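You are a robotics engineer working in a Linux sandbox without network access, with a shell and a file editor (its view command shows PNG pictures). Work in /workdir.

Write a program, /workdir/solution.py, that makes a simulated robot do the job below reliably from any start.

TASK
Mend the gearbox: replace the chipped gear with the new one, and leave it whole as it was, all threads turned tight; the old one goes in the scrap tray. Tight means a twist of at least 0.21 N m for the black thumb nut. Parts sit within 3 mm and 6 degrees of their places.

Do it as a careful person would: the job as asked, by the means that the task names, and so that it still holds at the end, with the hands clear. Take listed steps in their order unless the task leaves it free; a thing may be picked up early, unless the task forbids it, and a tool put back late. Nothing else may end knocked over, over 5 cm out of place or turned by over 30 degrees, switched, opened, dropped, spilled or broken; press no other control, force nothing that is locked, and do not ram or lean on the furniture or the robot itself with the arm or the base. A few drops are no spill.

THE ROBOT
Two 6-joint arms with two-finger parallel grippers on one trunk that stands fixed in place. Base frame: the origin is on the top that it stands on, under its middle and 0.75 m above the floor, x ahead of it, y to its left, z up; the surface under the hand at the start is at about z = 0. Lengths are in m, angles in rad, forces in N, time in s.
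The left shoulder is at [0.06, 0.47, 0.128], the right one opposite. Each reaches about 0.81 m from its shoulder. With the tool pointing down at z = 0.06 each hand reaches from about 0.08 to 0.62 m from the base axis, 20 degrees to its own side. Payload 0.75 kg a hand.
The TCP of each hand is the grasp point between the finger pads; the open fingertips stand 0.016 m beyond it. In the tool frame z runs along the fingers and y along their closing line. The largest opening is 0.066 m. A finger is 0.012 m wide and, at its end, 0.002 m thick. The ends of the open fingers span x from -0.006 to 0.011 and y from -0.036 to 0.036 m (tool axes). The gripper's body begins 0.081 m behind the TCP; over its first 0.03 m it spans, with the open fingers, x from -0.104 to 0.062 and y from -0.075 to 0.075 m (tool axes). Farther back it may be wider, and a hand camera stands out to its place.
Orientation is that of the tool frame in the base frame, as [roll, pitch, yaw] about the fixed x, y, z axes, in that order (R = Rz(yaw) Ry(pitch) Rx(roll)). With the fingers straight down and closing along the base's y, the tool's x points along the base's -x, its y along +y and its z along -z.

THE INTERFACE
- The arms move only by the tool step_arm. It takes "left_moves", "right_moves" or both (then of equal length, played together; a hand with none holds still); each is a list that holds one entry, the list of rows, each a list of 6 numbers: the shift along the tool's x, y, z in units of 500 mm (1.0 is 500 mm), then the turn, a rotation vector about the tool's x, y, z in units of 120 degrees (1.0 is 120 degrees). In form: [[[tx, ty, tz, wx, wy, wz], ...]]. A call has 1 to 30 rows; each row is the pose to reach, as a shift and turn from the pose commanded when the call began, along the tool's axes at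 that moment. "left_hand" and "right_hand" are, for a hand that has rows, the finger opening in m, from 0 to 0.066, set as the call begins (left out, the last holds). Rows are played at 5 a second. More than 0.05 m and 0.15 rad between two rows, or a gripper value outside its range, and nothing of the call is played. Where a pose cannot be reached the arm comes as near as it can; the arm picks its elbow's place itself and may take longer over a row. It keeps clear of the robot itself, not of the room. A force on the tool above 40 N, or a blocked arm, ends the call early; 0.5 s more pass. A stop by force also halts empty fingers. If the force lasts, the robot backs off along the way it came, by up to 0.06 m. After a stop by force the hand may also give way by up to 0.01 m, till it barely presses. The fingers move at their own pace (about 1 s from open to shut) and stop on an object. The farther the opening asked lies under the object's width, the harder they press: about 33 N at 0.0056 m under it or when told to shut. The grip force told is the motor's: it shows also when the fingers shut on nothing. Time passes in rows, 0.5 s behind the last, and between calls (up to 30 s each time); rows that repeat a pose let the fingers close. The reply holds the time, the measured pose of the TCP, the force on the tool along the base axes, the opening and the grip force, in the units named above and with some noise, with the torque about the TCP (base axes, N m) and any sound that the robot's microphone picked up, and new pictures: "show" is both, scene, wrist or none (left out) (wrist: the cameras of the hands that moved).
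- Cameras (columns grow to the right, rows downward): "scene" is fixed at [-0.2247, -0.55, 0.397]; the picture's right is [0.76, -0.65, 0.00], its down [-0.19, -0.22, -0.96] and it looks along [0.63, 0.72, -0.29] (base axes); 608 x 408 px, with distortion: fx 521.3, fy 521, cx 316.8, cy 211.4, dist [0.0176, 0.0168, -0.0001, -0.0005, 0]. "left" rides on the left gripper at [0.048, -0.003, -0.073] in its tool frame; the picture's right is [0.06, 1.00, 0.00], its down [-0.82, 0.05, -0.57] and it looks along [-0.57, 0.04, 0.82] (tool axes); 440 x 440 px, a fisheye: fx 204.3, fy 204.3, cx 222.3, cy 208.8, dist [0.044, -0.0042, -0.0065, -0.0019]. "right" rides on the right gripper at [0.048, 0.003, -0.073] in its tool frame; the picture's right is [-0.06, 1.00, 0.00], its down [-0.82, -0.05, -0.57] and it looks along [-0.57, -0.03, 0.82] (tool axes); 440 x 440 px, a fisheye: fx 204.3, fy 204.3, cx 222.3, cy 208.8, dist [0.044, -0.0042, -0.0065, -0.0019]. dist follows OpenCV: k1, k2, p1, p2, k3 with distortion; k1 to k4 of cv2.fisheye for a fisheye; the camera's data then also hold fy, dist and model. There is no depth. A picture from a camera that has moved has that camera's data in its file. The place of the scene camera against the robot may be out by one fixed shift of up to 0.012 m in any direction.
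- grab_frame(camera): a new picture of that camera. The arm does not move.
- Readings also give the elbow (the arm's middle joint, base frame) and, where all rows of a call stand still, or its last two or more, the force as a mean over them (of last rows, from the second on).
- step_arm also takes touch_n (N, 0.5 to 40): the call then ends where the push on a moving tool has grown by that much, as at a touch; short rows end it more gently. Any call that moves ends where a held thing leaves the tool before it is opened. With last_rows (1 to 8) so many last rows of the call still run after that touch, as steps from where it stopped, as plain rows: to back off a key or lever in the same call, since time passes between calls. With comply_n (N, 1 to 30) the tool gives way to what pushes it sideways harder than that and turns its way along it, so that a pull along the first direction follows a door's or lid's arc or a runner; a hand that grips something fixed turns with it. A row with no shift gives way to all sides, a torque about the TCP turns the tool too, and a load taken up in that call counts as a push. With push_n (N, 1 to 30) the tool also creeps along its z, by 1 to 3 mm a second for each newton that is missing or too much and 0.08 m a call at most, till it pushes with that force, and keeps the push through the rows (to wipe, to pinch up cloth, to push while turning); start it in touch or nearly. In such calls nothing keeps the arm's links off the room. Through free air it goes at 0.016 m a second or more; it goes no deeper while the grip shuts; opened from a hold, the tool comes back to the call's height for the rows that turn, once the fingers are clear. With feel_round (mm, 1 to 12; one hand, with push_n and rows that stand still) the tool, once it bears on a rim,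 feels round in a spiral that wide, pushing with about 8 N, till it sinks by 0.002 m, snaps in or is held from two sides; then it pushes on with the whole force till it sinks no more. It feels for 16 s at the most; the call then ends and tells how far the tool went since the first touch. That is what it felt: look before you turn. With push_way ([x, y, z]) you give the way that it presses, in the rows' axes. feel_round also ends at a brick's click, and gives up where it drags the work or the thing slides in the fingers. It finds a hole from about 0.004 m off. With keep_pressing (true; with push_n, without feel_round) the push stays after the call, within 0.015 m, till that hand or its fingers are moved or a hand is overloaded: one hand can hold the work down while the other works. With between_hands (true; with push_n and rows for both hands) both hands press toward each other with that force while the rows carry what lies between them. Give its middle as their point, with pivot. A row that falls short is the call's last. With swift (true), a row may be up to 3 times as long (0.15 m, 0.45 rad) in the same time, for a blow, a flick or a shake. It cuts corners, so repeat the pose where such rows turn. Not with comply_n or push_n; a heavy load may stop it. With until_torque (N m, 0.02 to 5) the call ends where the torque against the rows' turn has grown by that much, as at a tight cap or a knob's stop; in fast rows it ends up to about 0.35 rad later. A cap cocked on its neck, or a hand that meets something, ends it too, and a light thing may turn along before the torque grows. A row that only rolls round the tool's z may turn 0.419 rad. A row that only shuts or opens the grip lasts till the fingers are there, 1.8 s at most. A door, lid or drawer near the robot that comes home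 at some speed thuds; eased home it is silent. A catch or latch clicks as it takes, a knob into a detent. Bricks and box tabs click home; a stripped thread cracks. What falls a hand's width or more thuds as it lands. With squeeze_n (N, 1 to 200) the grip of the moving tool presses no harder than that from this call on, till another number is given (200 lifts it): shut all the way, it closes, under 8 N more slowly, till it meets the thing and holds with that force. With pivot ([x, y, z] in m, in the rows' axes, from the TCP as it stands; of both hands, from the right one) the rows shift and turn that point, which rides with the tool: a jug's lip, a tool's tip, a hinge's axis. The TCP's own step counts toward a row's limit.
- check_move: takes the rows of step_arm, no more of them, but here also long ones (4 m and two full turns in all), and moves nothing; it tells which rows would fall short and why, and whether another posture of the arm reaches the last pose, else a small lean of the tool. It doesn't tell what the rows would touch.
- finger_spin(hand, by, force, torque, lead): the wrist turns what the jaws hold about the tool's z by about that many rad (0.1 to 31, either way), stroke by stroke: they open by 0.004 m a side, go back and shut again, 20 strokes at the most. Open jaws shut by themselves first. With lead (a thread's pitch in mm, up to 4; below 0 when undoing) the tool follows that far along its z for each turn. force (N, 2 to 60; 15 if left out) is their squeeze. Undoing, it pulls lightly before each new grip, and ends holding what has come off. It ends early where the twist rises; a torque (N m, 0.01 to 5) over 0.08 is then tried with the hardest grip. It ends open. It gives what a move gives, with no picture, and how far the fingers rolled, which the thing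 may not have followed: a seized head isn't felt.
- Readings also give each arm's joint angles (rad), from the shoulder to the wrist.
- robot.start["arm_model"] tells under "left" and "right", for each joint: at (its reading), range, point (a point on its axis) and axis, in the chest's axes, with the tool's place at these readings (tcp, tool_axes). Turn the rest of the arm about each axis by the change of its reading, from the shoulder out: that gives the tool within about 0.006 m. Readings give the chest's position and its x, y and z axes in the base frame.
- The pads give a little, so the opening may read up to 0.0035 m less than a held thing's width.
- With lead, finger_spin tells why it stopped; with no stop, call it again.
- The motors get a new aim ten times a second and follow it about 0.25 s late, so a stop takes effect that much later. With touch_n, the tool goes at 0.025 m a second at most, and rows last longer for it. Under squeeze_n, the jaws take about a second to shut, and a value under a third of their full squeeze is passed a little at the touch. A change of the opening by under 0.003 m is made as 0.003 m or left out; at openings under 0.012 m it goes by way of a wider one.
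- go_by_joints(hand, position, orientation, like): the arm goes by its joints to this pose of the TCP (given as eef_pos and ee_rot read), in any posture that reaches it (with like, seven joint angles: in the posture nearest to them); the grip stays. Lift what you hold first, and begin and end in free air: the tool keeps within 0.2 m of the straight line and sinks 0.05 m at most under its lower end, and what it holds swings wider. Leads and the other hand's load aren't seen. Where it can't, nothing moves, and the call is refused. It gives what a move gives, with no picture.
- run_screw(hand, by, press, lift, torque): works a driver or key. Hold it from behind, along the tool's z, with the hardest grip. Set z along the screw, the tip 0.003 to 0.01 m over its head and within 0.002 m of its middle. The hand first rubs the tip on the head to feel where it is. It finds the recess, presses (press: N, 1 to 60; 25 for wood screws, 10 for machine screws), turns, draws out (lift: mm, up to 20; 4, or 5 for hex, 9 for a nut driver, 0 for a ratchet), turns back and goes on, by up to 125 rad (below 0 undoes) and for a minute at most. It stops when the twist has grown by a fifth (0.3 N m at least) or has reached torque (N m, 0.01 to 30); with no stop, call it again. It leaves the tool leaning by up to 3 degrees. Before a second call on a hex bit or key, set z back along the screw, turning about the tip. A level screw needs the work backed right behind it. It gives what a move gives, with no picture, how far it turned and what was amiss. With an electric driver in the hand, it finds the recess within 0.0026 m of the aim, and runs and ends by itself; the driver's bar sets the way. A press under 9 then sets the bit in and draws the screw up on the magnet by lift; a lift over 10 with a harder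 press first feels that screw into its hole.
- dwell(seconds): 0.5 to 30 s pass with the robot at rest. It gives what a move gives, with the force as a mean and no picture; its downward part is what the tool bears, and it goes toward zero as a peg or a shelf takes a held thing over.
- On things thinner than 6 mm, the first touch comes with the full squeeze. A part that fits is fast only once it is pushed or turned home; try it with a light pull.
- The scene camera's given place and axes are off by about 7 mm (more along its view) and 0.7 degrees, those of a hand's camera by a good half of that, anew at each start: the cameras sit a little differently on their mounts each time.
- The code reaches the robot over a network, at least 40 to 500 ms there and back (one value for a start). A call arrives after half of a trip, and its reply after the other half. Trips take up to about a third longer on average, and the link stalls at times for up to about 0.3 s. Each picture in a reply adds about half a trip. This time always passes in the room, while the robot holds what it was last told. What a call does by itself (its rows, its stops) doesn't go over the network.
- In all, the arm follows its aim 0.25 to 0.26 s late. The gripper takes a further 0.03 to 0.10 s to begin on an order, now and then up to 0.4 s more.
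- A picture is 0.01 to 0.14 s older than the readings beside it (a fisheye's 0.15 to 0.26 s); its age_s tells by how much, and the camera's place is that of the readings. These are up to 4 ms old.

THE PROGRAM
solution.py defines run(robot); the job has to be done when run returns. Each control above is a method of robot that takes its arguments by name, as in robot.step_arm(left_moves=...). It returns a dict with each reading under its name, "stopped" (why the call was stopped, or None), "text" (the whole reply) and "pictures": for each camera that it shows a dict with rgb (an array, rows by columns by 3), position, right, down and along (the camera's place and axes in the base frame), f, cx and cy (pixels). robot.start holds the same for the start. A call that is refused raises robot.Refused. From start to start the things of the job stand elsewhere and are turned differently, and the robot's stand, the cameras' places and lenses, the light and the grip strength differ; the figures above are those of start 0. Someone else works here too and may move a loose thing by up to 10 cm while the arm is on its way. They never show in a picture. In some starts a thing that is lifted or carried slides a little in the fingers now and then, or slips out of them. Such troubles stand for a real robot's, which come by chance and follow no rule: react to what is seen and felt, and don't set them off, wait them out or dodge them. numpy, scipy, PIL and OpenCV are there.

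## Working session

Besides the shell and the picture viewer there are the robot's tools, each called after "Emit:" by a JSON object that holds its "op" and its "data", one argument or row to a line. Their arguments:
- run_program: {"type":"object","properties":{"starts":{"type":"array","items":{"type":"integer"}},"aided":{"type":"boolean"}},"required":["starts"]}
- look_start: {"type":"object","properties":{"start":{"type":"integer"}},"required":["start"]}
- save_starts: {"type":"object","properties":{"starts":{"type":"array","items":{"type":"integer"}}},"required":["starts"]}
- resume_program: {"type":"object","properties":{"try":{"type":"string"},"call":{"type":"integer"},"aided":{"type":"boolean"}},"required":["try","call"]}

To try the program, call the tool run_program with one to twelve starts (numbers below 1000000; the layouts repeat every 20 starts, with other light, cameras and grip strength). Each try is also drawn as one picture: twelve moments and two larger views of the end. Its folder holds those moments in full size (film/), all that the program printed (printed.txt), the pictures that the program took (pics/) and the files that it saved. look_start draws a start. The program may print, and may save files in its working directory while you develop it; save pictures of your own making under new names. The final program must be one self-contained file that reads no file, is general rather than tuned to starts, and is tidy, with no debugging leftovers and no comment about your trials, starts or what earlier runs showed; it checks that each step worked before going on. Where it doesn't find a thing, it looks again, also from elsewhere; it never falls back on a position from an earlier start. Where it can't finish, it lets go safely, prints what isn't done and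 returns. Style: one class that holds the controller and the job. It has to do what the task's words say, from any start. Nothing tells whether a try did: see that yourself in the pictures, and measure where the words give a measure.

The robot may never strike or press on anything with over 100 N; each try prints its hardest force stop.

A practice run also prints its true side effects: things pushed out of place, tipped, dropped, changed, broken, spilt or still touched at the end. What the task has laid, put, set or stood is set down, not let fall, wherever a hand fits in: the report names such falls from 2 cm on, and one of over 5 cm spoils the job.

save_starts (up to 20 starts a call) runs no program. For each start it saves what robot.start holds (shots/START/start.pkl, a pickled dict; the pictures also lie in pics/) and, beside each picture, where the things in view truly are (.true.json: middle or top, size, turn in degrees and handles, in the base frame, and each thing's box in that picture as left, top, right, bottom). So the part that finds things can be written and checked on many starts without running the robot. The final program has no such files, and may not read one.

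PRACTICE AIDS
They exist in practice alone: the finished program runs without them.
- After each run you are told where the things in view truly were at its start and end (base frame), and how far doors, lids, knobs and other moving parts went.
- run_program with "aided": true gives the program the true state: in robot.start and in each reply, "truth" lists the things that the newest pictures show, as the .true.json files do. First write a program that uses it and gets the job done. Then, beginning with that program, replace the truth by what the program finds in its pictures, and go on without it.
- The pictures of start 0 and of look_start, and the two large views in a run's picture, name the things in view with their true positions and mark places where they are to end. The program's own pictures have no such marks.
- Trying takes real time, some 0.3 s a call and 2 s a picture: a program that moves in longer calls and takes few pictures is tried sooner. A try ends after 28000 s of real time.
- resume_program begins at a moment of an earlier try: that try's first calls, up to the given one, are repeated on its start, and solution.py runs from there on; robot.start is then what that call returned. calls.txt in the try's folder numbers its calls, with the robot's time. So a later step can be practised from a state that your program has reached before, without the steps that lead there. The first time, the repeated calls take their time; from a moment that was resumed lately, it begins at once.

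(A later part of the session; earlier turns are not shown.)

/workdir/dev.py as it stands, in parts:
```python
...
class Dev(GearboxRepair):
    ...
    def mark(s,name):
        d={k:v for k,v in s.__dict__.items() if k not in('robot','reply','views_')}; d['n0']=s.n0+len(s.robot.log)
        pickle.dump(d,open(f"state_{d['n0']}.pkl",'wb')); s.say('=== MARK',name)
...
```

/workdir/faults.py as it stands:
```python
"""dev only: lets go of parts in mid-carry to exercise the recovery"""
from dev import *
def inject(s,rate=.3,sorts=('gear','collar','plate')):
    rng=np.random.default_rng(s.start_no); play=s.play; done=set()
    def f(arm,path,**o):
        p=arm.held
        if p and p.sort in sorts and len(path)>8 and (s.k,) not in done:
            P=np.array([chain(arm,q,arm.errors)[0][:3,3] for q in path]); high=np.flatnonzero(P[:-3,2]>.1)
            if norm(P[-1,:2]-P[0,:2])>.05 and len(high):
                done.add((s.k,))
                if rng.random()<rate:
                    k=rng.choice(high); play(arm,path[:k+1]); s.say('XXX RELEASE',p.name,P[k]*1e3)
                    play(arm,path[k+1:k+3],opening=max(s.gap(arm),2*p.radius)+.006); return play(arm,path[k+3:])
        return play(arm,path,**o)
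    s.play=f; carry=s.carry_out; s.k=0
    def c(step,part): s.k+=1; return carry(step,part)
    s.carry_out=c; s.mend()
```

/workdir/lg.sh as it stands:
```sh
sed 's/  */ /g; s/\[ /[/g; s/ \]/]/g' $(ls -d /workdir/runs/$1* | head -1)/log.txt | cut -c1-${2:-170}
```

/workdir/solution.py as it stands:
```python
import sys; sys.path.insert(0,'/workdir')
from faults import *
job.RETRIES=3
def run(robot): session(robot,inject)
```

Emit:
{"op": "run_program", "data": {
  "starts": [500,501,503,506,509,511,513,516],
  "aided": true
}}

```text
start 500: the program crashed; ended at 161 s after 98 calls; force stops 0; side effects: none; picture: runs/020_start500/film.png
truly, at the start (base frame, m): twenty-eight-tooth gear middle [0.34, 0.098, 0.043], turned 96.0 degrees; sixteen-tooth gear middle [0.34, 0.142, 0.043], turned -90.0 degrees; new gear middle [0.405, 0.36, 0.011], turned 18.0 degrees; nineteen-tooth gear middle [0.34, 0.142, 0.056], turned -90.0 degrees; twenty-two-tooth gear middle [0.34, 0.098, 0.069], turned 98.0 degrees; twenty-two-tooth gear middle [0.34, 0.142, 0.069], turned -90.0 degrees; nineteen-tooth gear middle [0.34, 0.098, 0.082], turned 99.0 degrees; hub gear middle [0.34, 0.142, 0.088], turned -90.0 degrees; bronze collar middle [0.34, 0.098, 0.095], turned -90.0 degrees; end plate middle [0.34, 0.12, 0.106], turned -90.0 degrees; black thumb nut middle [0.34, 0.212, 0.118], turned -90.0 degrees; black thumb nut middle [0.34, 0.028, 0.118], turned -90.0 degrees; chipped gear middle [0.34, 0.098, 0.056], turned 97.0 degrees; scrap tray top [0.326, -0.201, 0.004], turned -76.0 degrees; scrap tray middle [0.326, -0.201, 0.016], turned -76.0 degrees; packing card middle [0.389, 0.42, 0.003], turned -50.0 degrees
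truly, at the end (base frame, m): twenty-eight-tooth gear middle [0.34, 0.098, 0.043], turned 96.0 degrees; sixteen-tooth gear middle [0.34, 0.142, 0.043], turned -90.0 degrees; new gear middle [0.405, 0.36, 0.011], turned 18.0 degrees; nineteen-tooth gear middle [0.34, 0.142, 0.056], turned -90.0 degrees; twenty-two-tooth gear middle [0.34, 0.098, 0.069], turned 98.0 degrees; twenty-two-tooth gear middle [0.34, 0.142, 0.069], turned -90.0 degrees; nineteen-tooth gear middle [0.34, 0.098, 0.082], turned 99.0 degrees; hub gear middle [0.34, 0.142, 0.088], turned -90.0 degrees; bronze collar middle [0.34, 0.098, 0.095], turned -90.0 degrees; end plate middle [0.34, 0.12, 0.106], turned -90.0 degrees; black thumb nut middle [0.34, 0.212, 0.118], turned -90.0 degrees; black thumb nut middle [0.34, 0.028, 0.118], turned -90.0 degrees; chipped gear middle [0.34, 0.098, 0.056], turned 97.0 degrees; scrap tray top [0.326, -0.201, 0.004], turned -76.0 degrees; packing card middle [0.389, 0.42, 0.003], turned -50.0 degrees; leaflet middle [0.64, 0.099, 0.133], turned -88.0 degrees
EXC }.pkl",'wb')); s.say('=== MARK',name)
    ~~~~~~~~~~~^^^^^^^^^^^^^^^^^^^^^^^^^^^^^^^^^^^^^
AttributeError: Can't get local object 'inject.<locals>.f'

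Traceback (most recent call last):
  File "solution.py", line 4, in run
    def run(robot): session(robot,inject)
                    ~~~~~~~^^^^^^^^^^^^^^
  File "/workdir/dev.py", line 84, in session
    finally: s.mark('end'); s.close()
             ~~~~~~^^^^^^^
  File "/workdir/dev.py", line 27, in mark
    pickle.dump(d,open(f"state_{d['n0']}.pkl",'wb')); s.say('=== MARK',name)
    ~~~~~~~~~~~^^^^^^^^^^^^^^^^^^^^^^^^^^^^^^^^^^^^^
AttributeError: Can't get local object 'inject.<locals>.f'

start 501: the program crashed; ended at 192 s after 96 calls; force stops 0; side effects: none; picture: runs/020_start501/film.png
truly, at the start (base frame, m): twenty-eight-tooth gear middle [0.24, 0.098, 0.043], turned 96.0 degrees; sixteen-tooth gear middle [0.24, 0.142, 0.043], turned -90.0 degrees; new gear middle [0.382, 0.426, 0.013], turned 116.0 degrees; nineteen-tooth gear middle [0.24, 0.142, 0.056], turned -90.0 degrees; twenty-two-tooth gear middle [0.24, 0.098, 0.069], turned 98.0 degrees; twenty-two-tooth gear middle [0.24, 0.142, 0.069], turned -90.0 degrees; nineteen-tooth gear middle [0.24, 0.098, 0.082], turned 99.0 degrees; hub gear middle [0.24, 0.142, 0.088], turned -90.0 degrees; bronze collar middle [0.24, 0.098, 0.095], turned -90.0 degrees; end plate middle [0.24, 0.12, 0.106], turned -90.0 degrees; black thumb nut middle [0.24, 0.212, 0.118], turned -90.0 degrees; black thumb nut middle [0.24, 0.028, 0.118], turned -90.0 degrees; chipped gear middle [0.24, 0.098, 0.056], turned 97.0 degrees; scrap tray top [0.313, -0.222, 0.004], turned -108.0 degrees; scrap tray middle [0.313, -0.222, 0.016], turned -108.0 degrees; leaflet middle [0.544, 0.088, 0.133], turned -95.0 degrees
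truly, at the end (base frame, m): twenty-eight-tooth gear middle [0.24, 0.098, 0.043], turned 96.0 degrees; sixteen-tooth gear middle [0.24, 0.142, 0.043], turned -90.0 degrees; new gear middle [0.382, 0.426, 0.013], turned 116.0 degrees; nineteen-tooth gear middle [0.24, 0.142, 0.056], turned -90.0 degrees; twenty-two-tooth gear middle [0.24, 0.098, 0.069], turned 98.0 degrees; twenty-two-tooth gear middle [0.24, 0.142, 0.069], turned -90.0 degrees; nineteen-tooth gear middle [0.24, 0.098, 0.082], turned 99.0 degrees; hub gear middle [0.24, 0.142, 0.088], turned -90.0 degrees; bronze collar middle [0.24, 0.098, 0.095], turned -90.0 degrees; end plate middle [0.24, 0.12, 0.106], turned -90.0 degrees; black thumb nut middle [0.24, 0.212, 0.118], turned -90.0 degrees; black thumb nut middle [0.24, 0.028, 0.118], turned -90.0 degrees; chipped gear middle [0.24, 0.098, 0.056], turned 97.0 degrees; scrap tray top [0.313, -0.222, 0.004], turned -108.0 degrees; packing card middle [0.336, 0.401, 0.003], turned -122.0 degrees; scrap tray middle [0.313, -0.222, 0.016], turned -108.0 degrees
EXC }.pkl",'wb')); s.say('=== MARK',name)
    ~~~~~~~~~~~^^^^^^^^^^^^^^^^^^^^^^^^^^^^^^^^^^^^^
AttributeError: Can't get local object 'inject.<locals>.f'

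Traceback (most recent call last):
  File "solution.py", line 4, in run
    def run(robot): session(robot,inject)
                    ~~~~~~~^^^^^^^^^^^^^^
  File "/workdir/dev.py", line 84, in session
    finally: s.mark('end'); s.close()
             ~~~~~~^^^^^^^
  File "/workdir/dev.py", line 27, in mark
    pickle.dump(d,open(f"state_{d['n0']}.pkl",'wb')); s.say('=== MARK',name)
    ~~~~~~~~~~~^^^^^^^^^^^^^^^^^^^^^^^^^^^^^^^^^^^^^
AttributeError: Can't get local object 'inject.<locals>.f'

start 503: the program crashed; ended at 180 s after 102 calls; force stops 0; side effects: none; picture: runs/020_start503/film.png
truly, at the start (base frame, m): twenty-eight-tooth gear middle [0.34, 0.098, 0.043], turned 96.0 degrees; sixteen-tooth gear middle [0.34, 0.142, 0.043], turned -90.0 degrees; new gear middle [0.437, 0.167, 0.007], turned -176.0 degrees; nineteen-tooth gear middle [0.34, 0.142, 0.056], turned -90.0 degrees; twenty-two-tooth gear middle [0.34, 0.098, 0.069], turned 98.0 degrees; twenty-two-tooth gear middle [0.34, 0.142, 0.069], turned -90.0 degrees; nineteen-tooth gear middle [0.34, 0.098, 0.082], turned 99.0 degrees; hub gear middle [0.34, 0.142, 0.088], turned -90.0 degrees; end plate middle [0.34, 0.12, 0.106], turned -90.0 degrees; black thumb nut middle [0.34, 0.212, 0.118], turned -90.0 degrees; black thumb nut middle [0.34, 0.028, 0.118], turned -90.0 degrees; chipped gear middle [0.34, 0.098, 0.056], turned 97.0 degrees; scrap tray top [0.458, -0.18, 0.004], turned -109.0 degrees; scrap tray middle [0.458, -0.18, 0.016], turned -109.0 degrees; leaflet middle [0.588, 0.253, 0.133], turned -89.0 degrees; packing card middle [0.41, 0.38, 0.003], turned -87.0 degrees
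truly, at the end (base frame, m): twenty-eight-tooth gear middle [0.34, 0.098, 0.043], turned 96.0 degrees; sixteen-tooth gear middle [0.34, 0.142, 0.043], turned -90.0 degrees; new gear middle [0.437, 0.167, 0.007], turned -176.0 degrees; nineteen-tooth gear middle [0.34, 0.142, 0.056], turned -90.0 degrees; twenty-two-tooth gear middle [0.34, 0.098, 0.069], turned 98.0 degrees; twenty-two-tooth gear middle [0.34, 0.142, 0.069], turned -90.0 degrees; nineteen-tooth gear middle [0.34, 0.098, 0.082], turned 99.0 degrees; hub gear middle [0.34, 0.142, 0.088], turned -90.0 degrees; end plate middle [0.34, 0.12, 0.106], turned -90.0 degrees; black thumb nut middle [0.34, 0.212, 0.118], turned -90.0 degrees; black thumb nut middle [0.34, 0.028, 0.118], turned -90.0 degrees; chipped gear middle [0.34, 0.098, 0.056], turned 97.0 degrees; scrap tray top [0.458, -0.18, 0.004], turned -109.0 degrees; leaflet middle [0.588, 0.253, 0.133], turned -89.0 degrees; packing card middle [0.41, 0.38, 0.003], turned -87.0 degrees; scrap tray middle [0.458, -0.18, 0.016], turned -109.0 degrees
EXC }.pkl",'wb')); s.say('=== MARK',name)
    ~~~~~~~~~~~^^^^^^^^^^^^^^^^^^^^^^^^^^^^^^^^^^^^^
AttributeError: Can't get local object 'inject.<locals>.f'

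Traceback (most recent call last):
  File "solution.py", line 4, in run
    def run(robot): session(robot,inject)
                    ~~~~~~~^^^^^^^^^^^^^^
  File "/workdir/dev.py", line 84, in session
    finally: s.mark('end'); s.close()
             ~~~~~~^^^^^^^
  File "/workdir/dev.py", line 27, in mark
    pickle.dump(d,open(f"state_{d['n0']}.pkl",'wb')); s.say('=== MARK',name)
    ~~~~~~~~~~~^^^^^^^^^^^^^^^^^^^^^^^^^^^^^^^^^^^^^
AttributeError: Can't get local object 'inject.<locals>.f'

start 506: the program crashed; ended at 169 s after 98 calls; force stops 0; side effects: none; picture: runs/020_start506/film.png
truly, at the start (base frame, m): twenty-eight-tooth gear middle [0.34, 0.098, 0.043], turned 96.0 degrees; sixteen-tooth gear middle [0.34, 0.142, 0.043], turned -90.0 degrees; new gear middle [0.465, 0.114, 0.007], turned -118.0 degrees; nineteen-tooth gear middle [0.34, 0.142, 0.056], turned -90.0 degrees; twenty-two-tooth gear middle [0.34, 0.098, 0.069], turned 98.0 degrees; twenty-two-tooth gear middle [0.34, 0.142, 0.069], turned -90.0 degrees; nineteen-tooth gear middle [0.34, 0.098, 0.082], turned 99.0 degrees; hub gear middle [0.34, 0.142, 0.088], turned -90.0 degrees; end plate middle [0.34, 0.12, 0.106], turned -90.0 degrees; black thumb nut middle [0.34, 0.212, 0.118], turned -90.0 degrees; black thumb nut middle [0.34, 0.028, 0.118], turned -90.0 degrees; chipped gear middle [0.34, 0.098, 0.056], turned 97.0 degrees; scrap tray top [0.362, -0.224, 0.004], turned -115.0 degrees; scrap tray middle [0.362, -0.224, 0.016], turned -115.0 degrees; packing card middle [0.41, 0.38, 0.003], turned -87.0 degrees; leaflet middle [0.622, 0.079, 0.133], turned -92.0 degrees
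truly, at the end (base frame, m): twenty-eight-tooth gear middle [0.34, 0.098, 0.043], turned 96.0 degrees; sixteen-tooth gear middle [0.34, 0.142, 0.043], turned -90.0 degrees; new gear middle [0.465, 0.114, 0.007], turned -118.0 degrees; twenty-two-tooth gear middle [0.34, 0.098, 0.069], turned 98.0 degrees; twenty-two-tooth gear middle [0.34, 0.142, 0.069], turned -90.0 degrees; nineteen-tooth gear middle [0.34, 0.098, 0.082], turned 99.0 degrees; hub gear middle [0.34, 0.142, 0.088], turned -90.0 degrees; end plate middle [0.34, 0.12, 0.106], turned -90.0 degrees; black thumb nut middle [0.34, 0.212, 0.118], turned -90.0 degrees; black thumb nut middle [0.34, 0.028, 0.118], turned -90.0 degrees; chipped gear middle [0.34, 0.098, 0.056], turned 97.0 degrees; scrap tray top [0.362, -0.224, 0.004], turned -115.0 degrees; leaflet middle [0.622, 0.079, 0.133], turned -92.0 degrees; packing card middle [0.41, 0.38, 0.003], turned -87.0 degrees; scrap tray middle [0.362, -0.224, 0.016], turned -115.0 degrees
EXC }.pkl",'wb')); s.say('=== MARK',name)
    ~~~~~~~~~~~^^^^^^^^^^^^^^^^^^^^^^^^^^^^^^^^^^^^^
AttributeError: Can't get local object 'inject.<locals>.f'

Traceback (most recent call last):
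  File "solution.py", line 4, in run
    def run(robot): session(robot,inject)
                    ~~~~~~~^^^^^^^^^^^^^^
  File "/workdir/dev.py", line 84, in session
    finally: s.mark('end'); s.close()
             ~~~~~~^^^^^^^
  File "/workdir/dev.py", line 27, in mark
    pickle.dump(d,open(f"state_{d['n0']}.pkl",'wb')); s.say('=== MARK',name)
    ~~~~~~~~~~~^^^^^^^^^^^^^^^^^^^^^^^^^^^^^^^^^^^^^
AttributeError: Can't get local object 'inject.<locals>.f'

start 509: the program crashed; ended at 169 s after 95 calls; force stops 0; side effects: none; picture: runs/020_start509/film.png
truly, at the start (base frame, m): twenty-eight-tooth gear middle [0.29, -0.002, 0.043], turned 96.0 degrees; sixteen-tooth gear middle [0.29, 0.042, 0.043], turned -90.0 degrees; new gear middle [0.464, 0.286, 0.007], turned -129.0 degrees; nineteen-tooth gear middle [0.29, 0.042, 0.056], turned -90.0 degrees; twenty-two-tooth gear middle [0.29, -0.002, 0.069], turned 98.0 degrees; twenty-two-tooth gear middle [0.29, 0.042, 0.069], turned -90.0 degrees; nineteen-tooth gear middle [0.29, -0.002, 0.082], turned 99.0 degrees; hub gear middle [0.29, 0.042, 0.088], turned -90.0 degrees; bronze collar middle [0.29, -0.002, 0.095], turned -90.0 degrees; end plate middle [0.29, 0.02, 0.106], turned -90.0 degrees; black thumb nut middle [0.29, 0.112, 0.118], turned -90.0 degrees; black thumb nut middle [0.29, -0.072, 0.118], turned -90.0 degrees; chipped gear middle [0.29, -0.002, 0.056], turned 97.0 degrees; scrap tray top [0.366, -0.236, 0.004], turned -77.0 degrees; scrap tray middle [0.366, -0.236, 0.016], turned -77.0 degrees; packing card middle [0.36, 0.28, 0.003], turned -87.0 degrees
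truly, at the end (base frame, m): twenty-eight-tooth gear middle [0.29, -0.002, 0.043], turned 96.0 degrees; sixteen-tooth gear middle [0.29, 0.042, 0.043], turned -90.0 degrees; new gear middle [0.464, 0.286, 0.007], turned -129.0 degrees; nineteen-tooth gear middle [0.29, 0.042, 0.056], turned -90.0 degrees; twenty-two-tooth gear middle [0.29, -0.002, 0.069], turned 98.0 degrees; twenty-two-tooth gear middle [0.29, 0.042, 0.069], turned -90.0 degrees; nineteen-tooth gear middle [0.29, -0.002, 0.082], turned 99.0 degrees; hub gear middle [0.29, 0.042, 0.088], turned -90.0 degrees; bronze collar middle [0.29, -0.002, 0.095], turned -90.0 degrees; end plate middle [0.29, 0.02, 0.106], turned -90.0 degrees; black thumb nut middle [0.29, 0.112, 0.118], turned -90.0 degrees; black thumb nut middle [0.29, -0.072, 0.118], turned -90.0 degrees; chipped gear middle [0.29, -0.002, 0.056], turned 97.0 degrees; packing card middle [0.36, 0.28, 0.003], turned -87.0 degrees; leaflet middle [0.597, 0.003, 0.133], turned -93.0 degrees; scrap tray middle [0.366, -0.236, 0.016], turned -77.0 degrees
EXC }.pkl",'wb')); s.say('=== MARK',name)
    ~~~~~~~~~~~^^^^^^^^^^^^^^^^^^^^^^^^^^^^^^^^^^^^^
AttributeError: Can't get local object 'inject.<locals>.f'

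Traceback (most recent call last):
  File "solution.py", line 4, in run
    def run(robot): session(robot,inject)
                    ~~~~~~~^^^^^^^^^^^^^^
  File "/workdir/dev.py", line 84, in session
    finally: s.mark('end'); s.close()
             ~~~~~~^^^^^^^
  File "/workdir/dev.py", line 27, in mark
    pickle.dump(d,open(f"state_{d['n0']}.pkl",'wb')); s.say('=== MARK',name)
    ~~~~~~~~~~~^^^^^^^^^^^^^^^^^^^^^^^^^^^^^^^^^^^^^
AttributeError: Can't get local object 'inject.<locals>.f'

start 511: the program crashed; ended at 180 s after 98 calls; force stops 0; side effects: none; picture: runs/020_start511/film.png
truly, at the start (base frame, m): twenty-eight-tooth gear middle [0.24, 0.098, 0.043], turned 96.0 degrees; sixteen-tooth gear middle [0.24, 0.142, 0.043], turned -90.0 degrees; new gear middle [0.299, 0.41, 0.013], turned -151.0 degrees; nineteen-tooth gear middle [0.24, 0.142, 0.056], turned -90.0 degrees; twenty-two-tooth gear middle [0.24, 0.098, 0.069], turned 98.0 degrees; twenty-two-tooth gear middle [0.24, 0.142, 0.069], turned -90.0 degrees; nineteen-tooth gear middle [0.24, 0.098, 0.082], turned 99.0 degrees; hub gear middle [0.24, 0.142, 0.088], turned -90.0 degrees; end plate middle [0.24, 0.12, 0.106], turned -90.0 degrees; black thumb nut middle [0.24, 0.212, 0.118], turned -90.0 degrees; black thumb nut middle [0.24, 0.028, 0.118], turned -90.0 degrees; chipped gear middle [0.24, 0.098, 0.056], turned 97.0 degrees; scrap tray top [0.258, -0.229, 0.004], turned -120.0 degrees; packing card middle [0.297, 0.368, 0.003], turned -107.0 degrees; leaflet middle [0.528, 0.145, 0.133], turned -93.0 degrees; scrap tray middle [0.258, -0.229, 0.016], turned -120.0 degrees
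truly, at the end (base frame, m): twenty-eight-tooth gear middle [0.24, 0.098, 0.043], turned 96.0 degrees; sixteen-tooth gear middle [0.24, 0.142, 0.043], turned -90.0 degrees; new gear middle [0.299, 0.41, 0.013], turned -151.0 degrees; nineteen-tooth gear middle [0.24, 0.142, 0.056], turned -90.0 degrees; twenty-two-tooth gear middle [0.24, 0.098, 0.069], turned 98.0 degrees; twenty-two-tooth gear middle [0.24, 0.142, 0.069], turned -90.0 degrees; nineteen-tooth gear middle [0.24, 0.098, 0.082], turned 99.0 degrees; hub gear middle [0.24, 0.142, 0.088], turned -90.0 degrees; end plate middle [0.24, 0.12, 0.106], turned -90.0 degrees; black thumb nut middle [0.24, 0.212, 0.118], turned -90.0 degrees; black thumb nut middle [0.24, 0.028, 0.118], turned -90.0 degrees; chipped gear middle [0.24, 0.098, 0.056], turned 97.0 degrees; scrap tray top [0.258, -0.229, 0.004], turned -120.0 degrees; packing card middle [0.297, 0.368, 0.003], turned -107.0 degrees; scrap tray middle [0.258, -0.229, 0.016], turned -120.0 degrees; leaflet middle [0.528, 0.145, 0.133], turned -93.0 degrees
EXC }.pkl",'wb')); s.say('=== MARK',name)
    ~~~~~~~~~~~^^^^^^^^^^^^^^^^^^^^^^^^^^^^^^^^^^^^^
AttributeError: Can't get local object 'inject.<locals>.f'

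Traceback (most recent call last):
  File "solution.py", line 4, in run
    def run(robot): session(robot,inject)
                    ~~~~~~~^^^^^^^^^^^^^^
  File "/workdir/dev.py", line 84, in session
    finally: s.mark('end'); s.close()
             ~~~~~~^^^^^^^
  File "/workdir/dev.py", line 27, in mark
    pickle.dump(d,open(f"state_{d['n0']}.pkl",'wb')); s.say('=== MARK',name)
    ~~~~~~~~~~~^^^^^^^^^^^^^^^^^^^^^^^^^^^^^^^^^^^^^
AttributeError: Can't get local object 'inject.<locals>.f'

start 513: the program crashed; ended at 219 s after 98 calls; force stops 0; side effects: none; picture: runs/020_start513/film.png
truly, at the start (base frame, m): twenty-eight-tooth gear middle [0.34, 0.098, 0.043], turned 96.0 degrees; new gear middle [0.515, 0.441, 0.007], turned 103.0 degrees; nineteen-tooth gear middle [0.34, 0.142, 0.056], turned -90.0 degrees; twenty-two-tooth gear middle [0.34, 0.098, 0.069], turned 98.0 degrees; twenty-two-tooth gear middle [0.34, 0.142, 0.069], turned -90.0 degrees; nineteen-tooth gear middle [0.34, 0.098, 0.082], turned 99.0 degrees; hub gear middle [0.34, 0.142, 0.088], turned -90.0 degrees; end plate middle [0.34, 0.12, 0.106], turned -90.0 degrees; black thumb nut middle [0.34, 0.212, 0.118], turned -90.0 degrees; black thumb nut middle [0.34, 0.028, 0.118], turned -90.0 degrees; chipped gear middle [0.34, 0.098, 0.056], turned 97.0 degrees; scrap tray top [0.424, -0.169, 0.004], turned -106.0 degrees; scrap tray middle [0.424, -0.169, 0.016], turned -106.0 degrees; packing card middle [0.41, 0.38, 0.003], turned -87.0 degrees; leaflet middle [0.633, 0.105, 0.133], turned -94.0 degrees
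truly, at the end (base frame, m): twenty-eight-tooth gear middle [0.34, 0.098, 0.043], turned 96.0 degrees; new gear middle [0.515, 0.441, 0.007], turned 103.0 degrees; twenty-two-tooth gear middle [0.34, 0.098, 0.069], turned 98.0 degrees; nineteen-tooth gear middle [0.34, 0.098, 0.082], turned 99.0 degrees; hub gear middle [0.34, 0.142, 0.088], turned -90.0 degrees; end plate middle [0.34, 0.12, 0.106], turned -90.0 degrees; black thumb nut middle [0.34, 0.212, 0.118], turned -90.0 degrees; black thumb nut middle [0.34, 0.028, 0.118], turned -90.0 degrees; chipped gear middle [0.34, 0.098, 0.056], turned 97.0 degrees; scrap tray top [0.424, -0.169, 0.004], turned -106.0 degrees; packing card middle [0.41, 0.38, 0.003], turned -87.0 degrees; leaflet middle [0.633, 0.105, 0.133], turned -94.0 degrees; scrap tray middle [0.424, -0.169, 0.016], turned -106.0 degrees
EXC }.pkl",'wb')); s.say('=== MARK',name)
    ~~~~~~~~~~~^^^^^^^^^^^^^^^^^^^^^^^^^^^^^^^^^^^^^
AttributeError: Can't get local object 'inject.<locals>.f'

Traceback (most recent call last):
  File "solution.py", line 4, in run
    def run(robot): session(robot,inject)
                    ~~~~~~~^^^^^^^^^^^^^^
  File "/workdir/dev.py", line 84, in session
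    finally: s.mark('end'); s.close()
             ~~~~~~^^^^^^^
  File "/workdir/dev.py", line 27, in mark
    pickle.dump(d,open(f"state_{d['n0']}.pkl",'wb')); s.say('=== MARK',name)
    ~~~~~~~~~~~^^^^^^^^^^^^^^^^^^^^^^^^^^^^^^^^^^^^^
AttributeError: Can't get local object 'inject.<locals>.f'

start 516: the program crashed; ended at 166 s after 99 calls; force stops 0; side effects: none; picture: runs/020_start516/film.png
truly, at the start (base frame, m): twenty-eight-tooth gear middle [0.34, 0.098, 0.043], turned 96.0 degrees; sixteen-tooth gear middle [0.34, 0.142, 0.043], turned -90.0 degrees; new gear middle [0.363, 0.377, 0.013], turned 128.0 degrees; nineteen-tooth gear middle [0.34, 0.142, 0.056], turned -90.0 degrees; twenty-two-tooth gear middle [0.34, 0.098, 0.069], turned 98.0 degrees; twenty-two-tooth gear middle [0.34, 0.142, 0.069], turned -90.0 degrees; nineteen-tooth gear middle [0.34, 0.098, 0.082], turned 99.0 degrees; hub gear middle [0.34, 0.142, 0.088], turned -90.0 degrees; end plate middle [0.34, 0.12, 0.106], turned -90.0 degrees; black thumb nut middle [0.34, 0.212, 0.118], turned -90.0 degrees; black thumb nut middle [0.34, 0.028, 0.118], turned -90.0 degrees; chipped gear middle [0.34, 0.098, 0.056], turned 97.0 degrees; scrap tray top [0.4, -0.125, 0.004], turned -123.0 degrees; scrap tray middle [0.4, -0.125, 0.016], turned -123.0 degrees; packing card middle [0.342, 0.41, 0.003], turned -59.0 degrees; leaflet middle [0.628, 0.099, 0.133], turned -98.0 degrees
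truly, at the end (base frame, m): twenty-eight-tooth gear middle [0.34, 0.098, 0.043], turned 96.0 degrees; sixteen-tooth gear middle [0.34, 0.142, 0.043], turned -90.0 degrees; new gear middle [0.363, 0.377, 0.013], turned 128.0 degrees; nineteen-tooth gear middle [0.34, 0.142, 0.056], turned -90.0 degrees; twenty-two-tooth gear middle [0.34, 0.098, 0.069], turned 98.0 degrees; twenty-two-tooth gear middle [0.34, 0.142, 0.069], turned -90.0 degrees; nineteen-tooth gear middle [0.34, 0.098, 0.082], turned 99.0 degrees; hub gear middle [0.34, 0.142, 0.088], turned -90.0 degrees; end plate middle [0.34, 0.12, 0.106], turned -90.0 degrees; black thumb nut middle [0.34, 0.212, 0.118], turned -90.0 degrees; black thumb nut middle [0.34, 0.028, 0.118], turned -90.0 degrees; chipped gear middle [0.34, 0.098, 0.056], turned 97.0 degrees; scrap tray top [0.4, -0.125, 0.004], turned -123.0 degrees; packing card middle [0.342, 0.41, 0.003], turned -59.0 degrees; leaflet middle [0.628, 0.099, 0.133], turned -98.0 degrees; scrap tray middle [0.4, -0.125, 0.016], turned -123.0 degrees
EXC }.pkl",'wb')); s.say('=== MARK',name)
    ~~~~~~~~~~~^^^^^^^^^^^^^^^^^^^^^^^^^^^^^^^^^^^^^
AttributeError: Can't get local object 'inject.<locals>.f'

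Traceback (most recent call last):
  File "solution.py", line 4, in run
    def run(robot): session(robot,inject)
                    ~~~~~~~^^^^^^^^^^^^^^
  File "/workdir/dev.py", line 84, in session
    finally: s.mark('end'); s.close()
             ~~~~~~^^^^^^^
  File "/workdir/dev.py", line 27, in mark
    pickle.dump(d,open(f"state_{d['n0']}.pkl",'wb')); s.say('=== MARK',name)
    ~~~~~~~~~~~^^^^^^^^^^^^^^^^^^^^^^^^^^^^^^^^^^^^^
AttributeError: Can't get local object 'inject.<locals>.f'
```

```bash
cd /workdir && sed -i "s/if k not in('robot','reply','views_')}/if k not in('robot','reply','views_') and not callable(v)}/" dev.py && grep -c "not callable" dev.py && for s in 500 501 503 506 509 511 513 516; do ./lg.sh 020_start$s 150 | grep "match" | tail -1; done
```

```text
1
98 161 match 31 new gear 0.71 at [64.4 241.3 3.6] d [-1.2 0.5 0.2] tilt [7.4 -8.6] yaw 3.2 err [0.2 0.4 -1.1] tilt 12 yaw 18.0
96 191 match 30 new gear 0.49 at [140.9 306.2 3.2] d [0.1 0.9 -2.6] tilt [-1.9 -0.3] yaw 0.5 err [-1.3 0.1 -3.4] tilt 0 yaw 116.0
102 180 match 32 new gear 0.67 at [97.2 46.6 0.6] d [0.2 -0.5 -1.9] tilt [0.1 0.1] yaw -3.2 err [0.2 -0.4 -0.] tilt 0 yaw -176.0
98 169 match 31 new gear 0.69 at [125.3 -5.2 0.2] d [-0.1 -0.1 -1.7] tilt [0.3 0.7] yaw 11.2 err [0.3 0.9 -0.4] tilt 0 yaw -118.0
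95 169 match 30 new gear 0.70 at [172.6 265.4 0.2] d [0.4 -0.4 -3.3] tilt [-0.3 0.5] yaw 1.0 err [-1.5 -0.6 -0.4] tilt 0 yaw -129.0
98 179 match 31 new gear 0.56 at [58. 291.2 4.7] d [0.6 1. 0.4] tilt [1. -1.9] yaw 7.6 err [-0.9 1. -2.] tilt 0 yaw -151.0
98 218 match 31 new gear 0.78 at [175.1 320.8 0.2] d [0.9 -0.4 -1.7] tilt [-0.1 1.1] yaw 2.5 err [0.1 -0. -0.4] tilt 0 yaw 103.0
99 166 match 31 new gear 0.56 at [23.1 256.2 4.2] d [-0.1 -0.4 -1.8] tilt [-1.3 1.6] yaw -1.7 err [-0.1 -0.6 -2.4] tilt 0 yaw 128.0
```

Emit:
{"op": "run_program", "data": {
  "starts": [500,501,503,506,509,511,513,516],
  "aided": true
}}

```text
start 500: the program ran to its end; ended at 852 s after 450 calls; force stops 0; side effects: none; picture: runs/021_start500/film.png
truly, at the start (base frame, m): twenty-eight-tooth gear middle [0.34, 0.098, 0.043], turned 96.0 degrees; sixteen-tooth gear middle [0.34, 0.142, 0.043], turned -90.0 degrees; new gear middle [0.405, 0.36, 0.011], turned 18.0 degrees; nineteen-tooth gear middle [0.34, 0.142, 0.056], turned -90.0 degrees; twenty-two-tooth gear middle [0.34, 0.098, 0.069], turned 98.0 degrees; twenty-two-tooth gear middle [0.34, 0.142, 0.069], turned -90.0 degrees; nineteen-tooth gear middle [0.34, 0.098, 0.082], turned 99.0 degrees; hub gear middle [0.34, 0.142, 0.088], turned -90.0 degrees; bronze collar middle [0.34, 0.098, 0.095], turned -90.0 degrees; end plate middle [0.34, 0.12, 0.106], turned -90.0 degrees; black thumb nut middle [0.34, 0.212, 0.118], turned -90.0 degrees; black thumb nut middle [0.34, 0.028, 0.118], turned -90.0 degrees; chipped gear middle [0.34, 0.098, 0.056], turned 97.0 degrees; scrap tray top [0.326, -0.201, 0.004], turned -76.0 degrees; scrap tray middle [0.326, -0.201, 0.016], turned -76.0 degrees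; packing card middle [0.389, 0.42, 0.003], turned -50.0 degrees
truly, at the end (base frame, m): twenty-eight-tooth gear middle [0.34, 0.098, 0.043], turned 96.0 degrees; sixteen-tooth gear middle [0.34, 0.142, 0.043], turned -90.0 degrees; new gear middle [0.34, 0.098, 0.056], turned -2.0 degrees; nineteen-tooth gear middle [0.34, 0.142, 0.056], turned -92.0 degrees; twenty-two-tooth gear middle [-0.021, 0.087, 0.007], turned 115.0 degrees; twenty-two-tooth gear middle [0.102, 0.199, 0.007], turned -60.0 degrees; nineteen-tooth gear middle [0.156, 0.272, 0.007], turned 165.0 degrees; hub gear middle [0.252, 0.337, 0.013], turned 33.0 degrees; bronze collar middle [0.316, 0.305, 0.006], turned 60.0 degrees; end plate middle [0.182, 0.183, 0.005], turned -120.0 degrees; black thumb nut middle [0.229, 0.121, 0.008], turned 132.0 degrees; black thumb nut middle [0.228, 0.052, 0.008], turned 2.0 degrees; chipped gear middle [0.331, -0.211, 0.011], turned 24.0 degrees; scrap tray top [0.326, -0.201, 0.004], turned -76.0 degrees; packing card middle [0.388, 0.421, 0.003], turned -50.0 degrees; scrap tray middle [0.326, -0.201, 0.016], turned -76.0 degrees
Trying again: the right twenty-two-tooth gear is not where it was.
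Trying again: the left arm is held up on its way.
Trying again: the left arm is held up on its way.
Stopped: the left arm is held up on its way. Not done: put on the right twenty-two-tooth gear, put on the left twenty-two-tooth gear, put on the nineteen-tooth gear, put on the hub gear, put on the bronze collar, put on the end plate, put on the right thumb nut, put on the left thumb nut

start 501: the program ran to its end; ended at 1723 s after 776 calls; force stops 0; side effects: none; picture: runs/021_start501/film.png
truly, at the start (base frame, m): twenty-eight-tooth gear middle [0.24, 0.098, 0.043], turned 96.0 degrees; sixteen-tooth gear middle [0.24, 0.142, 0.043], turned -90.0 degrees; new gear middle [0.382, 0.426, 0.013], turned 116.0 degrees; nineteen-tooth gear middle [0.24, 0.142, 0.056], turned -90.0 degrees; twenty-two-tooth gear middle [0.24, 0.098, 0.069], turned 98.0 degrees; twenty-two-tooth gear middle [0.24, 0.142, 0.069], turned -90.0 degrees; nineteen-tooth gear middle [0.24, 0.098, 0.082], turned 99.0 degrees; hub gear middle [0.24, 0.142, 0.088], turned -90.0 degrees; bronze collar middle [0.24, 0.098, 0.095], turned -90.0 degrees; end plate middle [0.24, 0.12, 0.106], turned -90.0 degrees; black thumb nut middle [0.24, 0.212, 0.118], turned -90.0 degrees; black thumb nut middle [0.24, 0.028, 0.118], turned -90.0 degrees; chipped gear middle [0.24, 0.098, 0.056], turned 97.0 degrees; scrap tray top [0.313, -0.222, 0.004], turned -108.0 degrees; scrap tray middle [0.313, -0.222, 0.016], turned -108.0 degrees; leaflet middle [0.544, 0.088, 0.133], turned -95.0 degrees
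truly, at the end (base frame, m): twenty-eight-tooth gear middle [0.24, 0.098, 0.043], turned 96.0 degrees; sixteen-tooth gear middle [0.24, 0.142, 0.043], turned -91.0 degrees; new gear middle [0.24, 0.098, 0.056], turned -59.0 degrees; nineteen-tooth gear middle [0.24, 0.142, 0.056], turned -92.0 degrees; twenty-two-tooth gear middle [0.24, 0.098, 0.069], turned 115.0 degrees; twenty-two-tooth gear middle [0.24, 0.142, 0.069], turned 24.0 degrees; nineteen-tooth gear middle [0.24, 0.098, 0.082], turned 100.0 degrees; hub gear middle [0.24, 0.142, 0.088], turned -89.0 degrees; bronze collar middle [0.24, 0.098, 0.095], turned -68.0 degrees; end plate middle [0.24, 0.12, 0.106], turned -90.0 degrees; black thumb nut middle [0.24, 0.212, 0.118], turned -9.0 degrees; black thumb nut middle [0.24, 0.028, 0.118], turned 7.0 degrees; chipped gear middle [0.312, -0.221, 0.011], turned -7.0 degrees; scrap tray top [0.313, -0.222, 0.004], turned -108.0 degrees; packing card middle [0.334, 0.402, 0.003], turned -121.0 degrees; scrap tray middle [0.313, -0.222, 0.016], turned -108.0 degrees
Trying again: the chipped gear slipped out of the fingers.
Trying again: the new gear slipped out of the fingers.
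Trying again: the end plate slipped out of the fingers.
The gearbox is mended.

start 503: the program ran to its end; ended at 819 s after 389 calls; force stops 0; side effects: gear collar on the floor; picture: runs/021_start503/film.png
truly, at the start (base frame, m): twenty-eight-tooth gear middle [0.34, 0.098, 0.043], turned 96.0 degrees; sixteen-tooth gear middle [0.34, 0.142, 0.043], turned -90.0 degrees; new gear middle [0.437, 0.167, 0.007], turned -176.0 degrees; nineteen-tooth gear middle [0.34, 0.142, 0.056], turned -90.0 degrees; twenty-two-tooth gear middle [0.34, 0.098, 0.069], turned 98.0 degrees; twenty-two-tooth gear middle [0.34, 0.142, 0.069], turned -90.0 degrees; nineteen-tooth gear middle [0.34, 0.098, 0.082], turned 99.0 degrees; hub gear middle [0.34, 0.142, 0.088], turned -90.0 degrees; end plate middle [0.34, 0.12, 0.106], turned -90.0 degrees; black thumb nut middle [0.34, 0.212, 0.118], turned -90.0 degrees; black thumb nut middle [0.34, 0.028, 0.118], turned -90.0 degrees; chipped gear middle [0.34, 0.098, 0.056], turned 97.0 degrees; scrap tray top [0.458, -0.18, 0.004], turned -109.0 degrees; scrap tray middle [0.458, -0.18, 0.016], turned -109.0 degrees; leaflet middle [0.588, 0.253, 0.133], turned -89.0 degrees; packing card middle [0.41, 0.38, 0.003], turned -87.0 degrees
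truly, at the end (base frame, m): twenty-eight-tooth gear middle [0.34, 0.098, 0.043], turned 96.0 degrees; new gear middle [0.437, 0.167, 0.007], turned -176.0 degrees; twenty-two-tooth gear middle [0.34, 0.098, 0.069], turned 98.0 degrees; nineteen-tooth gear middle [0.34, 0.098, 0.082], turned 99.0 degrees; hub gear middle [0.34, 0.142, 0.088], turned -90.0 degrees; end plate middle [0.182, 0.192, 0.005], turned -120.0 degrees; black thumb nut middle [0.228, 0.12, 0.008], turned 135.0 degrees; black thumb nut middle [0.23, 0.048, 0.008], turned 146.0 degrees; chipped gear middle [0.34, 0.098, 0.056], turned 97.0 degrees; scrap tray top [0.458, -0.18, 0.004], turned -109.0 degrees; packing card middle [0.41, 0.38, 0.003], turned -87.0 degrees; leaflet middle [0.588, 0.253, 0.133], turned -89.0 degrees; scrap tray middle [0.458, -0.18, 0.016], turned -109.0 degrees
Trying again: the bronze collar slipped out of the fingers.
Trying again: the bronze collar is not where it was.
Trying again: the right arm is held up on its way.
Stopped: the right arm is held up on its way. Not done: take off the bronze collar, take off the hub gear, take off the nineteen-tooth gear, take off the left twenty-two-tooth gear, take off the right twenty-two-tooth gear, scrap the chipped gear, put on the new gear, put on the right twenty-two-tooth gear, put on the left twenty-two-tooth gear, put on the nineteen-tooth gear, put on the hub gear, put on the bronze collar, put on the end plate, put on the right thumb nut, put on the left thumb nut

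start 506: the program ran to its end; ended at 1507 s after 788 calls; force stops 0; side effects: none; picture: runs/021_start506/film.png
truly, at the start (base frame, m): twenty-eight-tooth gear middle [0.34, 0.098, 0.043], turned 96.0 degrees; sixteen-tooth gear middle [0.34, 0.142, 0.043], turned -90.0 degrees; new gear middle [0.465, 0.114, 0.007], turned -118.0 degrees; nineteen-tooth gear middle [0.34, 0.142, 0.056], turned -90.0 degrees; twenty-two-tooth gear middle [0.34, 0.098, 0.069], turned 98.0 degrees; twenty-two-tooth gear middle [0.34, 0.142, 0.069], turned -90.0 degrees; nineteen-tooth gear middle [0.34, 0.098, 0.082], turned 99.0 degrees; hub gear middle [0.34, 0.142, 0.088], turned -90.0 degrees; end plate middle [0.34, 0.12, 0.106], turned -90.0 degrees; black thumb nut middle [0.34, 0.212, 0.118], turned -90.0 degrees; black thumb nut middle [0.34, 0.028, 0.118], turned -90.0 degrees; chipped gear middle [0.34, 0.098, 0.056], turned 97.0 degrees; scrap tray top [0.362, -0.224, 0.004], turned -115.0 degrees; scrap tray middle [0.362, -0.224, 0.016], turned -115.0 degrees; packing card middle [0.41, 0.38, 0.003], turned -87.0 degrees; leaflet middle [0.622, 0.079, 0.133], turned -92.0 degrees
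truly, at the end (base frame, m): twenty-eight-tooth gear middle [0.34, 0.098, 0.043], turned 96.0 degrees; new gear middle [0.34, 0.098, 0.056], turned -90.0 degrees; twenty-two-tooth gear middle [0.34, 0.098, 0.069], turned 98.0 degrees; twenty-two-tooth gear middle [0.34, 0.142, 0.069], turned -58.0 degrees; nineteen-tooth gear middle [0.34, 0.098, 0.082], turned 115.0 degrees; hub gear middle [0.34, 0.142, 0.088], turned -104.0 degrees; end plate middle [0.34, 0.12, 0.106], turned -90.0 degrees; black thumb nut middle [0.34, 0.212, 0.118], turned -22.0 degrees; black thumb nut middle [0.34, 0.028, 0.118], turned -29.0 degrees; chipped gear middle [0.364, -0.224, 0.011], turned -11.0 degrees; scrap tray top [0.362, -0.224, 0.004], turned -115.0 degrees; packing card middle [0.41, 0.38, 0.003], turned -87.0 degrees; scrap tray middle [0.362, -0.224, 0.016], turned -115.0 degrees
Trying again: the new gear slipped out of the fingers.
Trying again: the fingers missed the end plate.
The gearbox is mended.

start 509: the program ran to its end; ended at 820 s after 397 calls; force stops 0; side effects: gear card was pushed out of place; picture: runs/021_start509/film.png
truly, at the start (base frame, m): twenty-eight-tooth gear middle [0.29, -0.002, 0.043], turned 96.0 degrees; sixteen-tooth gear middle [0.29, 0.042, 0.043], turned -90.0 degrees; new gear middle [0.464, 0.286, 0.007], turned -129.0 degrees; nineteen-tooth gear middle [0.29, 0.042, 0.056], turned -90.0 degrees; twenty-two-tooth gear middle [0.29, -0.002, 0.069], turned 98.0 degrees; twenty-two-tooth gear middle [0.29, 0.042, 0.069], turned -90.0 degrees; nineteen-tooth gear middle [0.29, -0.002, 0.082], turned 99.0 degrees; hub gear middle [0.29, 0.042, 0.088], turned -90.0 degrees; bronze collar middle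 [0.29, -0.002, 0.095], turned -90.0 degrees; end plate middle [0.29, 0.02, 0.106], turned -90.0 degrees; black thumb nut middle [0.29, 0.112, 0.118], turned -90.0 degrees; black thumb nut middle [0.29, -0.072, 0.118], turned -90.0 degrees; chipped gear middle [0.29, -0.002, 0.056], turned 97.0 degrees; scrap tray top [0.366, -0.236, 0.004], turned -77.0 degrees; scrap tray middle [0.366, -0.236, 0.016], turned -77.0 degrees; packing card middle [0.36, 0.28, 0.003], turned -87.0 degrees
truly, at the end (base frame, m): twenty-eight-tooth gear middle [0.29, -0.002, 0.043], turned 96.0 degrees; sixteen-tooth gear middle [0.29, 0.042, 0.043], turned -90.0 degrees; new gear middle [0.464, 0.286, 0.007], turned -129.0 degrees; nineteen-tooth gear middle [0.29, 0.042, 0.056], turned -90.0 degrees; twenty-two-tooth gear middle [0.387, 0.287, 0.007], turned 126.0 degrees; twenty-two-tooth gear middle [0.261, 0.35, 0.007], turned 0.0 degrees; nineteen-tooth gear middle [0.084, 0.219, 0.007], turned 135.0 degrees; hub gear middle [0.194, 0.294, 0.013], turned -63.0 degrees; bronze collar middle [0.133, 0.099, 0.006], turned -30.0 degrees; end plate middle [0.172, 0.195, 0.005], turned -150.0 degrees; black thumb nut middle [0.182, 0.092, 0.008], turned 13.0 degrees; black thumb nut middle [0.179, -0.084, 0.008], turned -31.0 degrees; chipped gear middle [0.292, -0.001, 0.115], turned 100.0 degrees; packing card middle [0.357, 0.447, 0.003], turned -60.0 degrees; scrap tray middle [0.366, -0.236, 0.016], turned -77.0 degrees
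Trying again: the right twenty-two-tooth gear slipped out of the fingers.
Trying again: the chipped gear slipped out of the fingers.
Trying again: the chipped gear is not where it was.
Trying again: the chipped gear is not where it was.
Stopped: the chipped gear is not where it was. Not done: scrap the chipped gear, put on the new gear, put on the right twenty-two-tooth gear, put on the left twenty-two-tooth gear, put on the nineteen-tooth gear, put on the hub gear, put on the bronze collar, put on the end plate, put on the right thumb nut, put on the left thumb nut

start 511: the program ran to its end; ended at 1637 s after 796 calls; force stops 0; side effects: none; picture: runs/021_start511/film.png
truly, at the start (base frame, m): twenty-eight-tooth gear middle [0.24, 0.098, 0.043], turned 96.0 degrees; sixteen-tooth gear middle [0.24, 0.142, 0.043], turned -90.0 degrees; new gear middle [0.299, 0.41, 0.013], turned -151.0 degrees; nineteen-tooth gear middle [0.24, 0.142, 0.056], turned -90.0 degrees; twenty-two-tooth gear middle [0.24, 0.098, 0.069], turned 98.0 degrees; twenty-two-tooth gear middle [0.24, 0.142, 0.069], turned -90.0 degrees; nineteen-tooth gear middle [0.24, 0.098, 0.082], turned 99.0 degrees; hub gear middle [0.24, 0.142, 0.088], turned -90.0 degrees; end plate middle [0.24, 0.12, 0.106], turned -90.0 degrees; black thumb nut middle [0.24, 0.212, 0.118], turned -90.0 degrees; black thumb nut middle [0.24, 0.028, 0.118], turned -90.0 degrees; chipped gear middle [0.24, 0.098, 0.056], turned 97.0 degrees; scrap tray top [0.258, -0.229, 0.004], turned -120.0 degrees; packing card middle [0.297, 0.368, 0.003], turned -107.0 degrees; leaflet middle [0.528, 0.145, 0.133], turned -93.0 degrees; scrap tray middle [0.258, -0.229, 0.016], turned -120.0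 degrees
truly, at the end (base frame, m): 
Trying again: the hub gear slipped out of the fingers.
Trying again: the right twenty-two-tooth gear slipped out of the fingers.
Trying again: the chipped gear slipped out of the fingers.
Trying again: the chipped gear is not where it was.
Trying again: the fingers do not get down round the chipped gear.
Trying again: the hub gear slipped out of the fingers.
The gearbox is mended.

start 513: the program ran to its end; ended at 1871 s after 773 calls; force stops 0; side effects: gear plate was dropped, not set down; gear right4 was dropped, not set down; gear left3 was dropped, not set down; gear right3 was dropped, not set down; picture: runs/021_start513/film.png
truly, at the start (base frame, m): twenty-eight-tooth gear middle [0.34, 0.098, 0.043], turned 96.0 degrees; new gear middle [0.515, 0.441, 0.007], turned 103.0 degrees; nineteen-tooth gear middle [0.34, 0.142, 0.056], turned -90.0 degrees; twenty-two-tooth gear middle [0.34, 0.098, 0.069], turned 98.0 degrees; twenty-two-tooth gear middle [0.34, 0.142, 0.069], turned -90.0 degrees; nineteen-tooth gear middle [0.34, 0.098, 0.082], turned 99.0 degrees; hub gear middle [0.34, 0.142, 0.088], turned -90.0 degrees; end plate middle [0.34, 0.12, 0.106], turned -90.0 degrees; black thumb nut middle [0.34, 0.212, 0.118], turned -90.0 degrees; black thumb nut middle [0.34, 0.028, 0.118], turned -90.0 degrees; chipped gear middle [0.34, 0.098, 0.056], turned 97.0 degrees; scrap tray top [0.424, -0.169, 0.004], turned -106.0 degrees; scrap tray middle [0.424, -0.169, 0.016], turned -106.0 degrees; packing card middle [0.41, 0.38, 0.003], turned -87.0 degrees; leaflet middle [0.633, 0.105, 0.133], turned -94.0 degrees
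truly, at the end (base frame, m): twenty-eight-tooth gear middle [0.34, 0.098, 0.043], turned 96.0 degrees; new gear middle [0.34, 0.098, 0.056], turned 11.0 degrees; twenty-two-tooth gear middle [0.34, 0.098, 0.069], turned 65.0 degrees; nineteen-tooth gear middle [0.34, 0.098, 0.082], turned 135.0 degrees; hub gear middle [0.34, 0.142, 0.088], turned 83.0 degrees; end plate middle [0.34, 0.12, 0.106], turned -90.0 degrees; black thumb nut middle [0.34, 0.212, 0.118], turned -28.0 degrees; black thumb nut middle [0.34, 0.028, 0.118], turned 166.0 degrees; chipped gear middle [0.426, -0.171, 0.011], turned 1.0 degrees; scrap tray top [0.424, -0.169, 0.004], turned -106.0 degrees; packing card middle [0.41, 0.38, 0.003], turned -87.0 degrees; scrap tray middle [0.424, -0.169, 0.016], turned -106.0 degrees
Trying again: the bronze collar slipped out of the fingers.
Trying again: the nineteen-tooth gear slipped out of the fingers.
Trying again: the right twenty-two-tooth gear slipped out of the fingers.
Trying again: the left twenty-two-tooth gear slipped out of the fingers.
Trying again: the end plate slipped out of the fingers.
The gearbox is mended.

start 516: the program ran to its end; ended at 1605 s after 862 calls; force stops 10, the hardest at 54 N; side effects: none; picture: runs/021_start516/film.png
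truly, at the start (base frame, m): twenty-eight-tooth gear middle [0.34, 0.098, 0.043], turned 96.0 degrees; sixteen-tooth gear middle [0.34, 0.142, 0.043], turned -90.0 degrees; new gear middle [0.363, 0.377, 0.013], turned 128.0 degrees; nineteen-tooth gear middle [0.34, 0.142, 0.056], turned -90.0 degrees; twenty-two-tooth gear middle [0.34, 0.098, 0.069], turned 98.0 degrees; twenty-two-tooth gear middle [0.34, 0.142, 0.069], turned -90.0 degrees; nineteen-tooth gear middle [0.34, 0.098, 0.082], turned 99.0 degrees; hub gear middle [0.34, 0.142, 0.088], turned -90.0 degrees; end plate middle [0.34, 0.12, 0.106], turned -90.0 degrees; black thumb nut middle [0.34, 0.212, 0.118], turned -90.0 degrees; black thumb nut middle [0.34, 0.028, 0.118], turned -90.0 degrees; chipped gear middle [0.34, 0.098, 0.056], turned 97.0 degrees; scrap tray top [0.4, -0.125, 0.004], turned -123.0 degrees; scrap tray middle [0.4, -0.125, 0.016], turned -123.0 degrees; packing card middle [0.342, 0.41, 0.003], turned -59.0 degrees; leaflet middle [0.628, 0.099, 0.133], turned -98.0 degrees
truly, at the end (base frame, m): twenty-eight-tooth gear middle [0.34, 0.098, 0.043], turned 97.0 degrees; sixteen-tooth gear middle [0.34, 0.142, 0.043], turned -91.0 degrees; new gear middle [0.34, 0.098, 0.056], turned 12.0 degrees; nineteen-tooth gear middle [0.34, 0.142, 0.056], turned -92.0 degrees; twenty-two-tooth gear middle [0.34, 0.098, 0.069], turned 97.0 degrees; twenty-two-tooth gear middle [0.34, 0.142, 0.069], turned -40.0 degrees; nineteen-tooth gear middle [0.34, 0.098, 0.082], turned 99.0 degrees; hub gear middle [0.34, 0.142, 0.088], turned -89.0 degrees; end plate middle [0.34, 0.12, 0.106], turned -89.0 degrees; black thumb nut middle [0.34, 0.212, 0.118], turned -17.0 degrees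; black thumb nut middle [0.34, 0.028, 0.118], turned -36.0 degrees; chipped gear middle [0.401, -0.124, 0.011], turned -44.0 degrees; scrap tray top [0.4, -0.125, 0.004], turned -123.0 degrees; packing card middle [0.342, 0.41, 0.003], turned -59.0 degrees; scrap tray middle [0.4, -0.125, 0.016], turned -123.0 degrees
Trying again: the end plate slipped out of the fingers.
Trying again: the bronze collar slipped out of the fingers.
Trying again: the fingers do not get down round the bronze collar.
Trying again: the fingers do not get down round the bronze collar.
Trying again: the left twenty-two-tooth gear slipped out of the fingers.
Trying again: the left twenty-two-tooth gear slipped out of the fingers.
Trying again: the fingers do not get down round the left twenty-two-tooth gear.
Trying again: the hub gear slipped out of the fingers.
Trying again: the bronze collar slipped out of the fingers.
The gearbox is mended.
```

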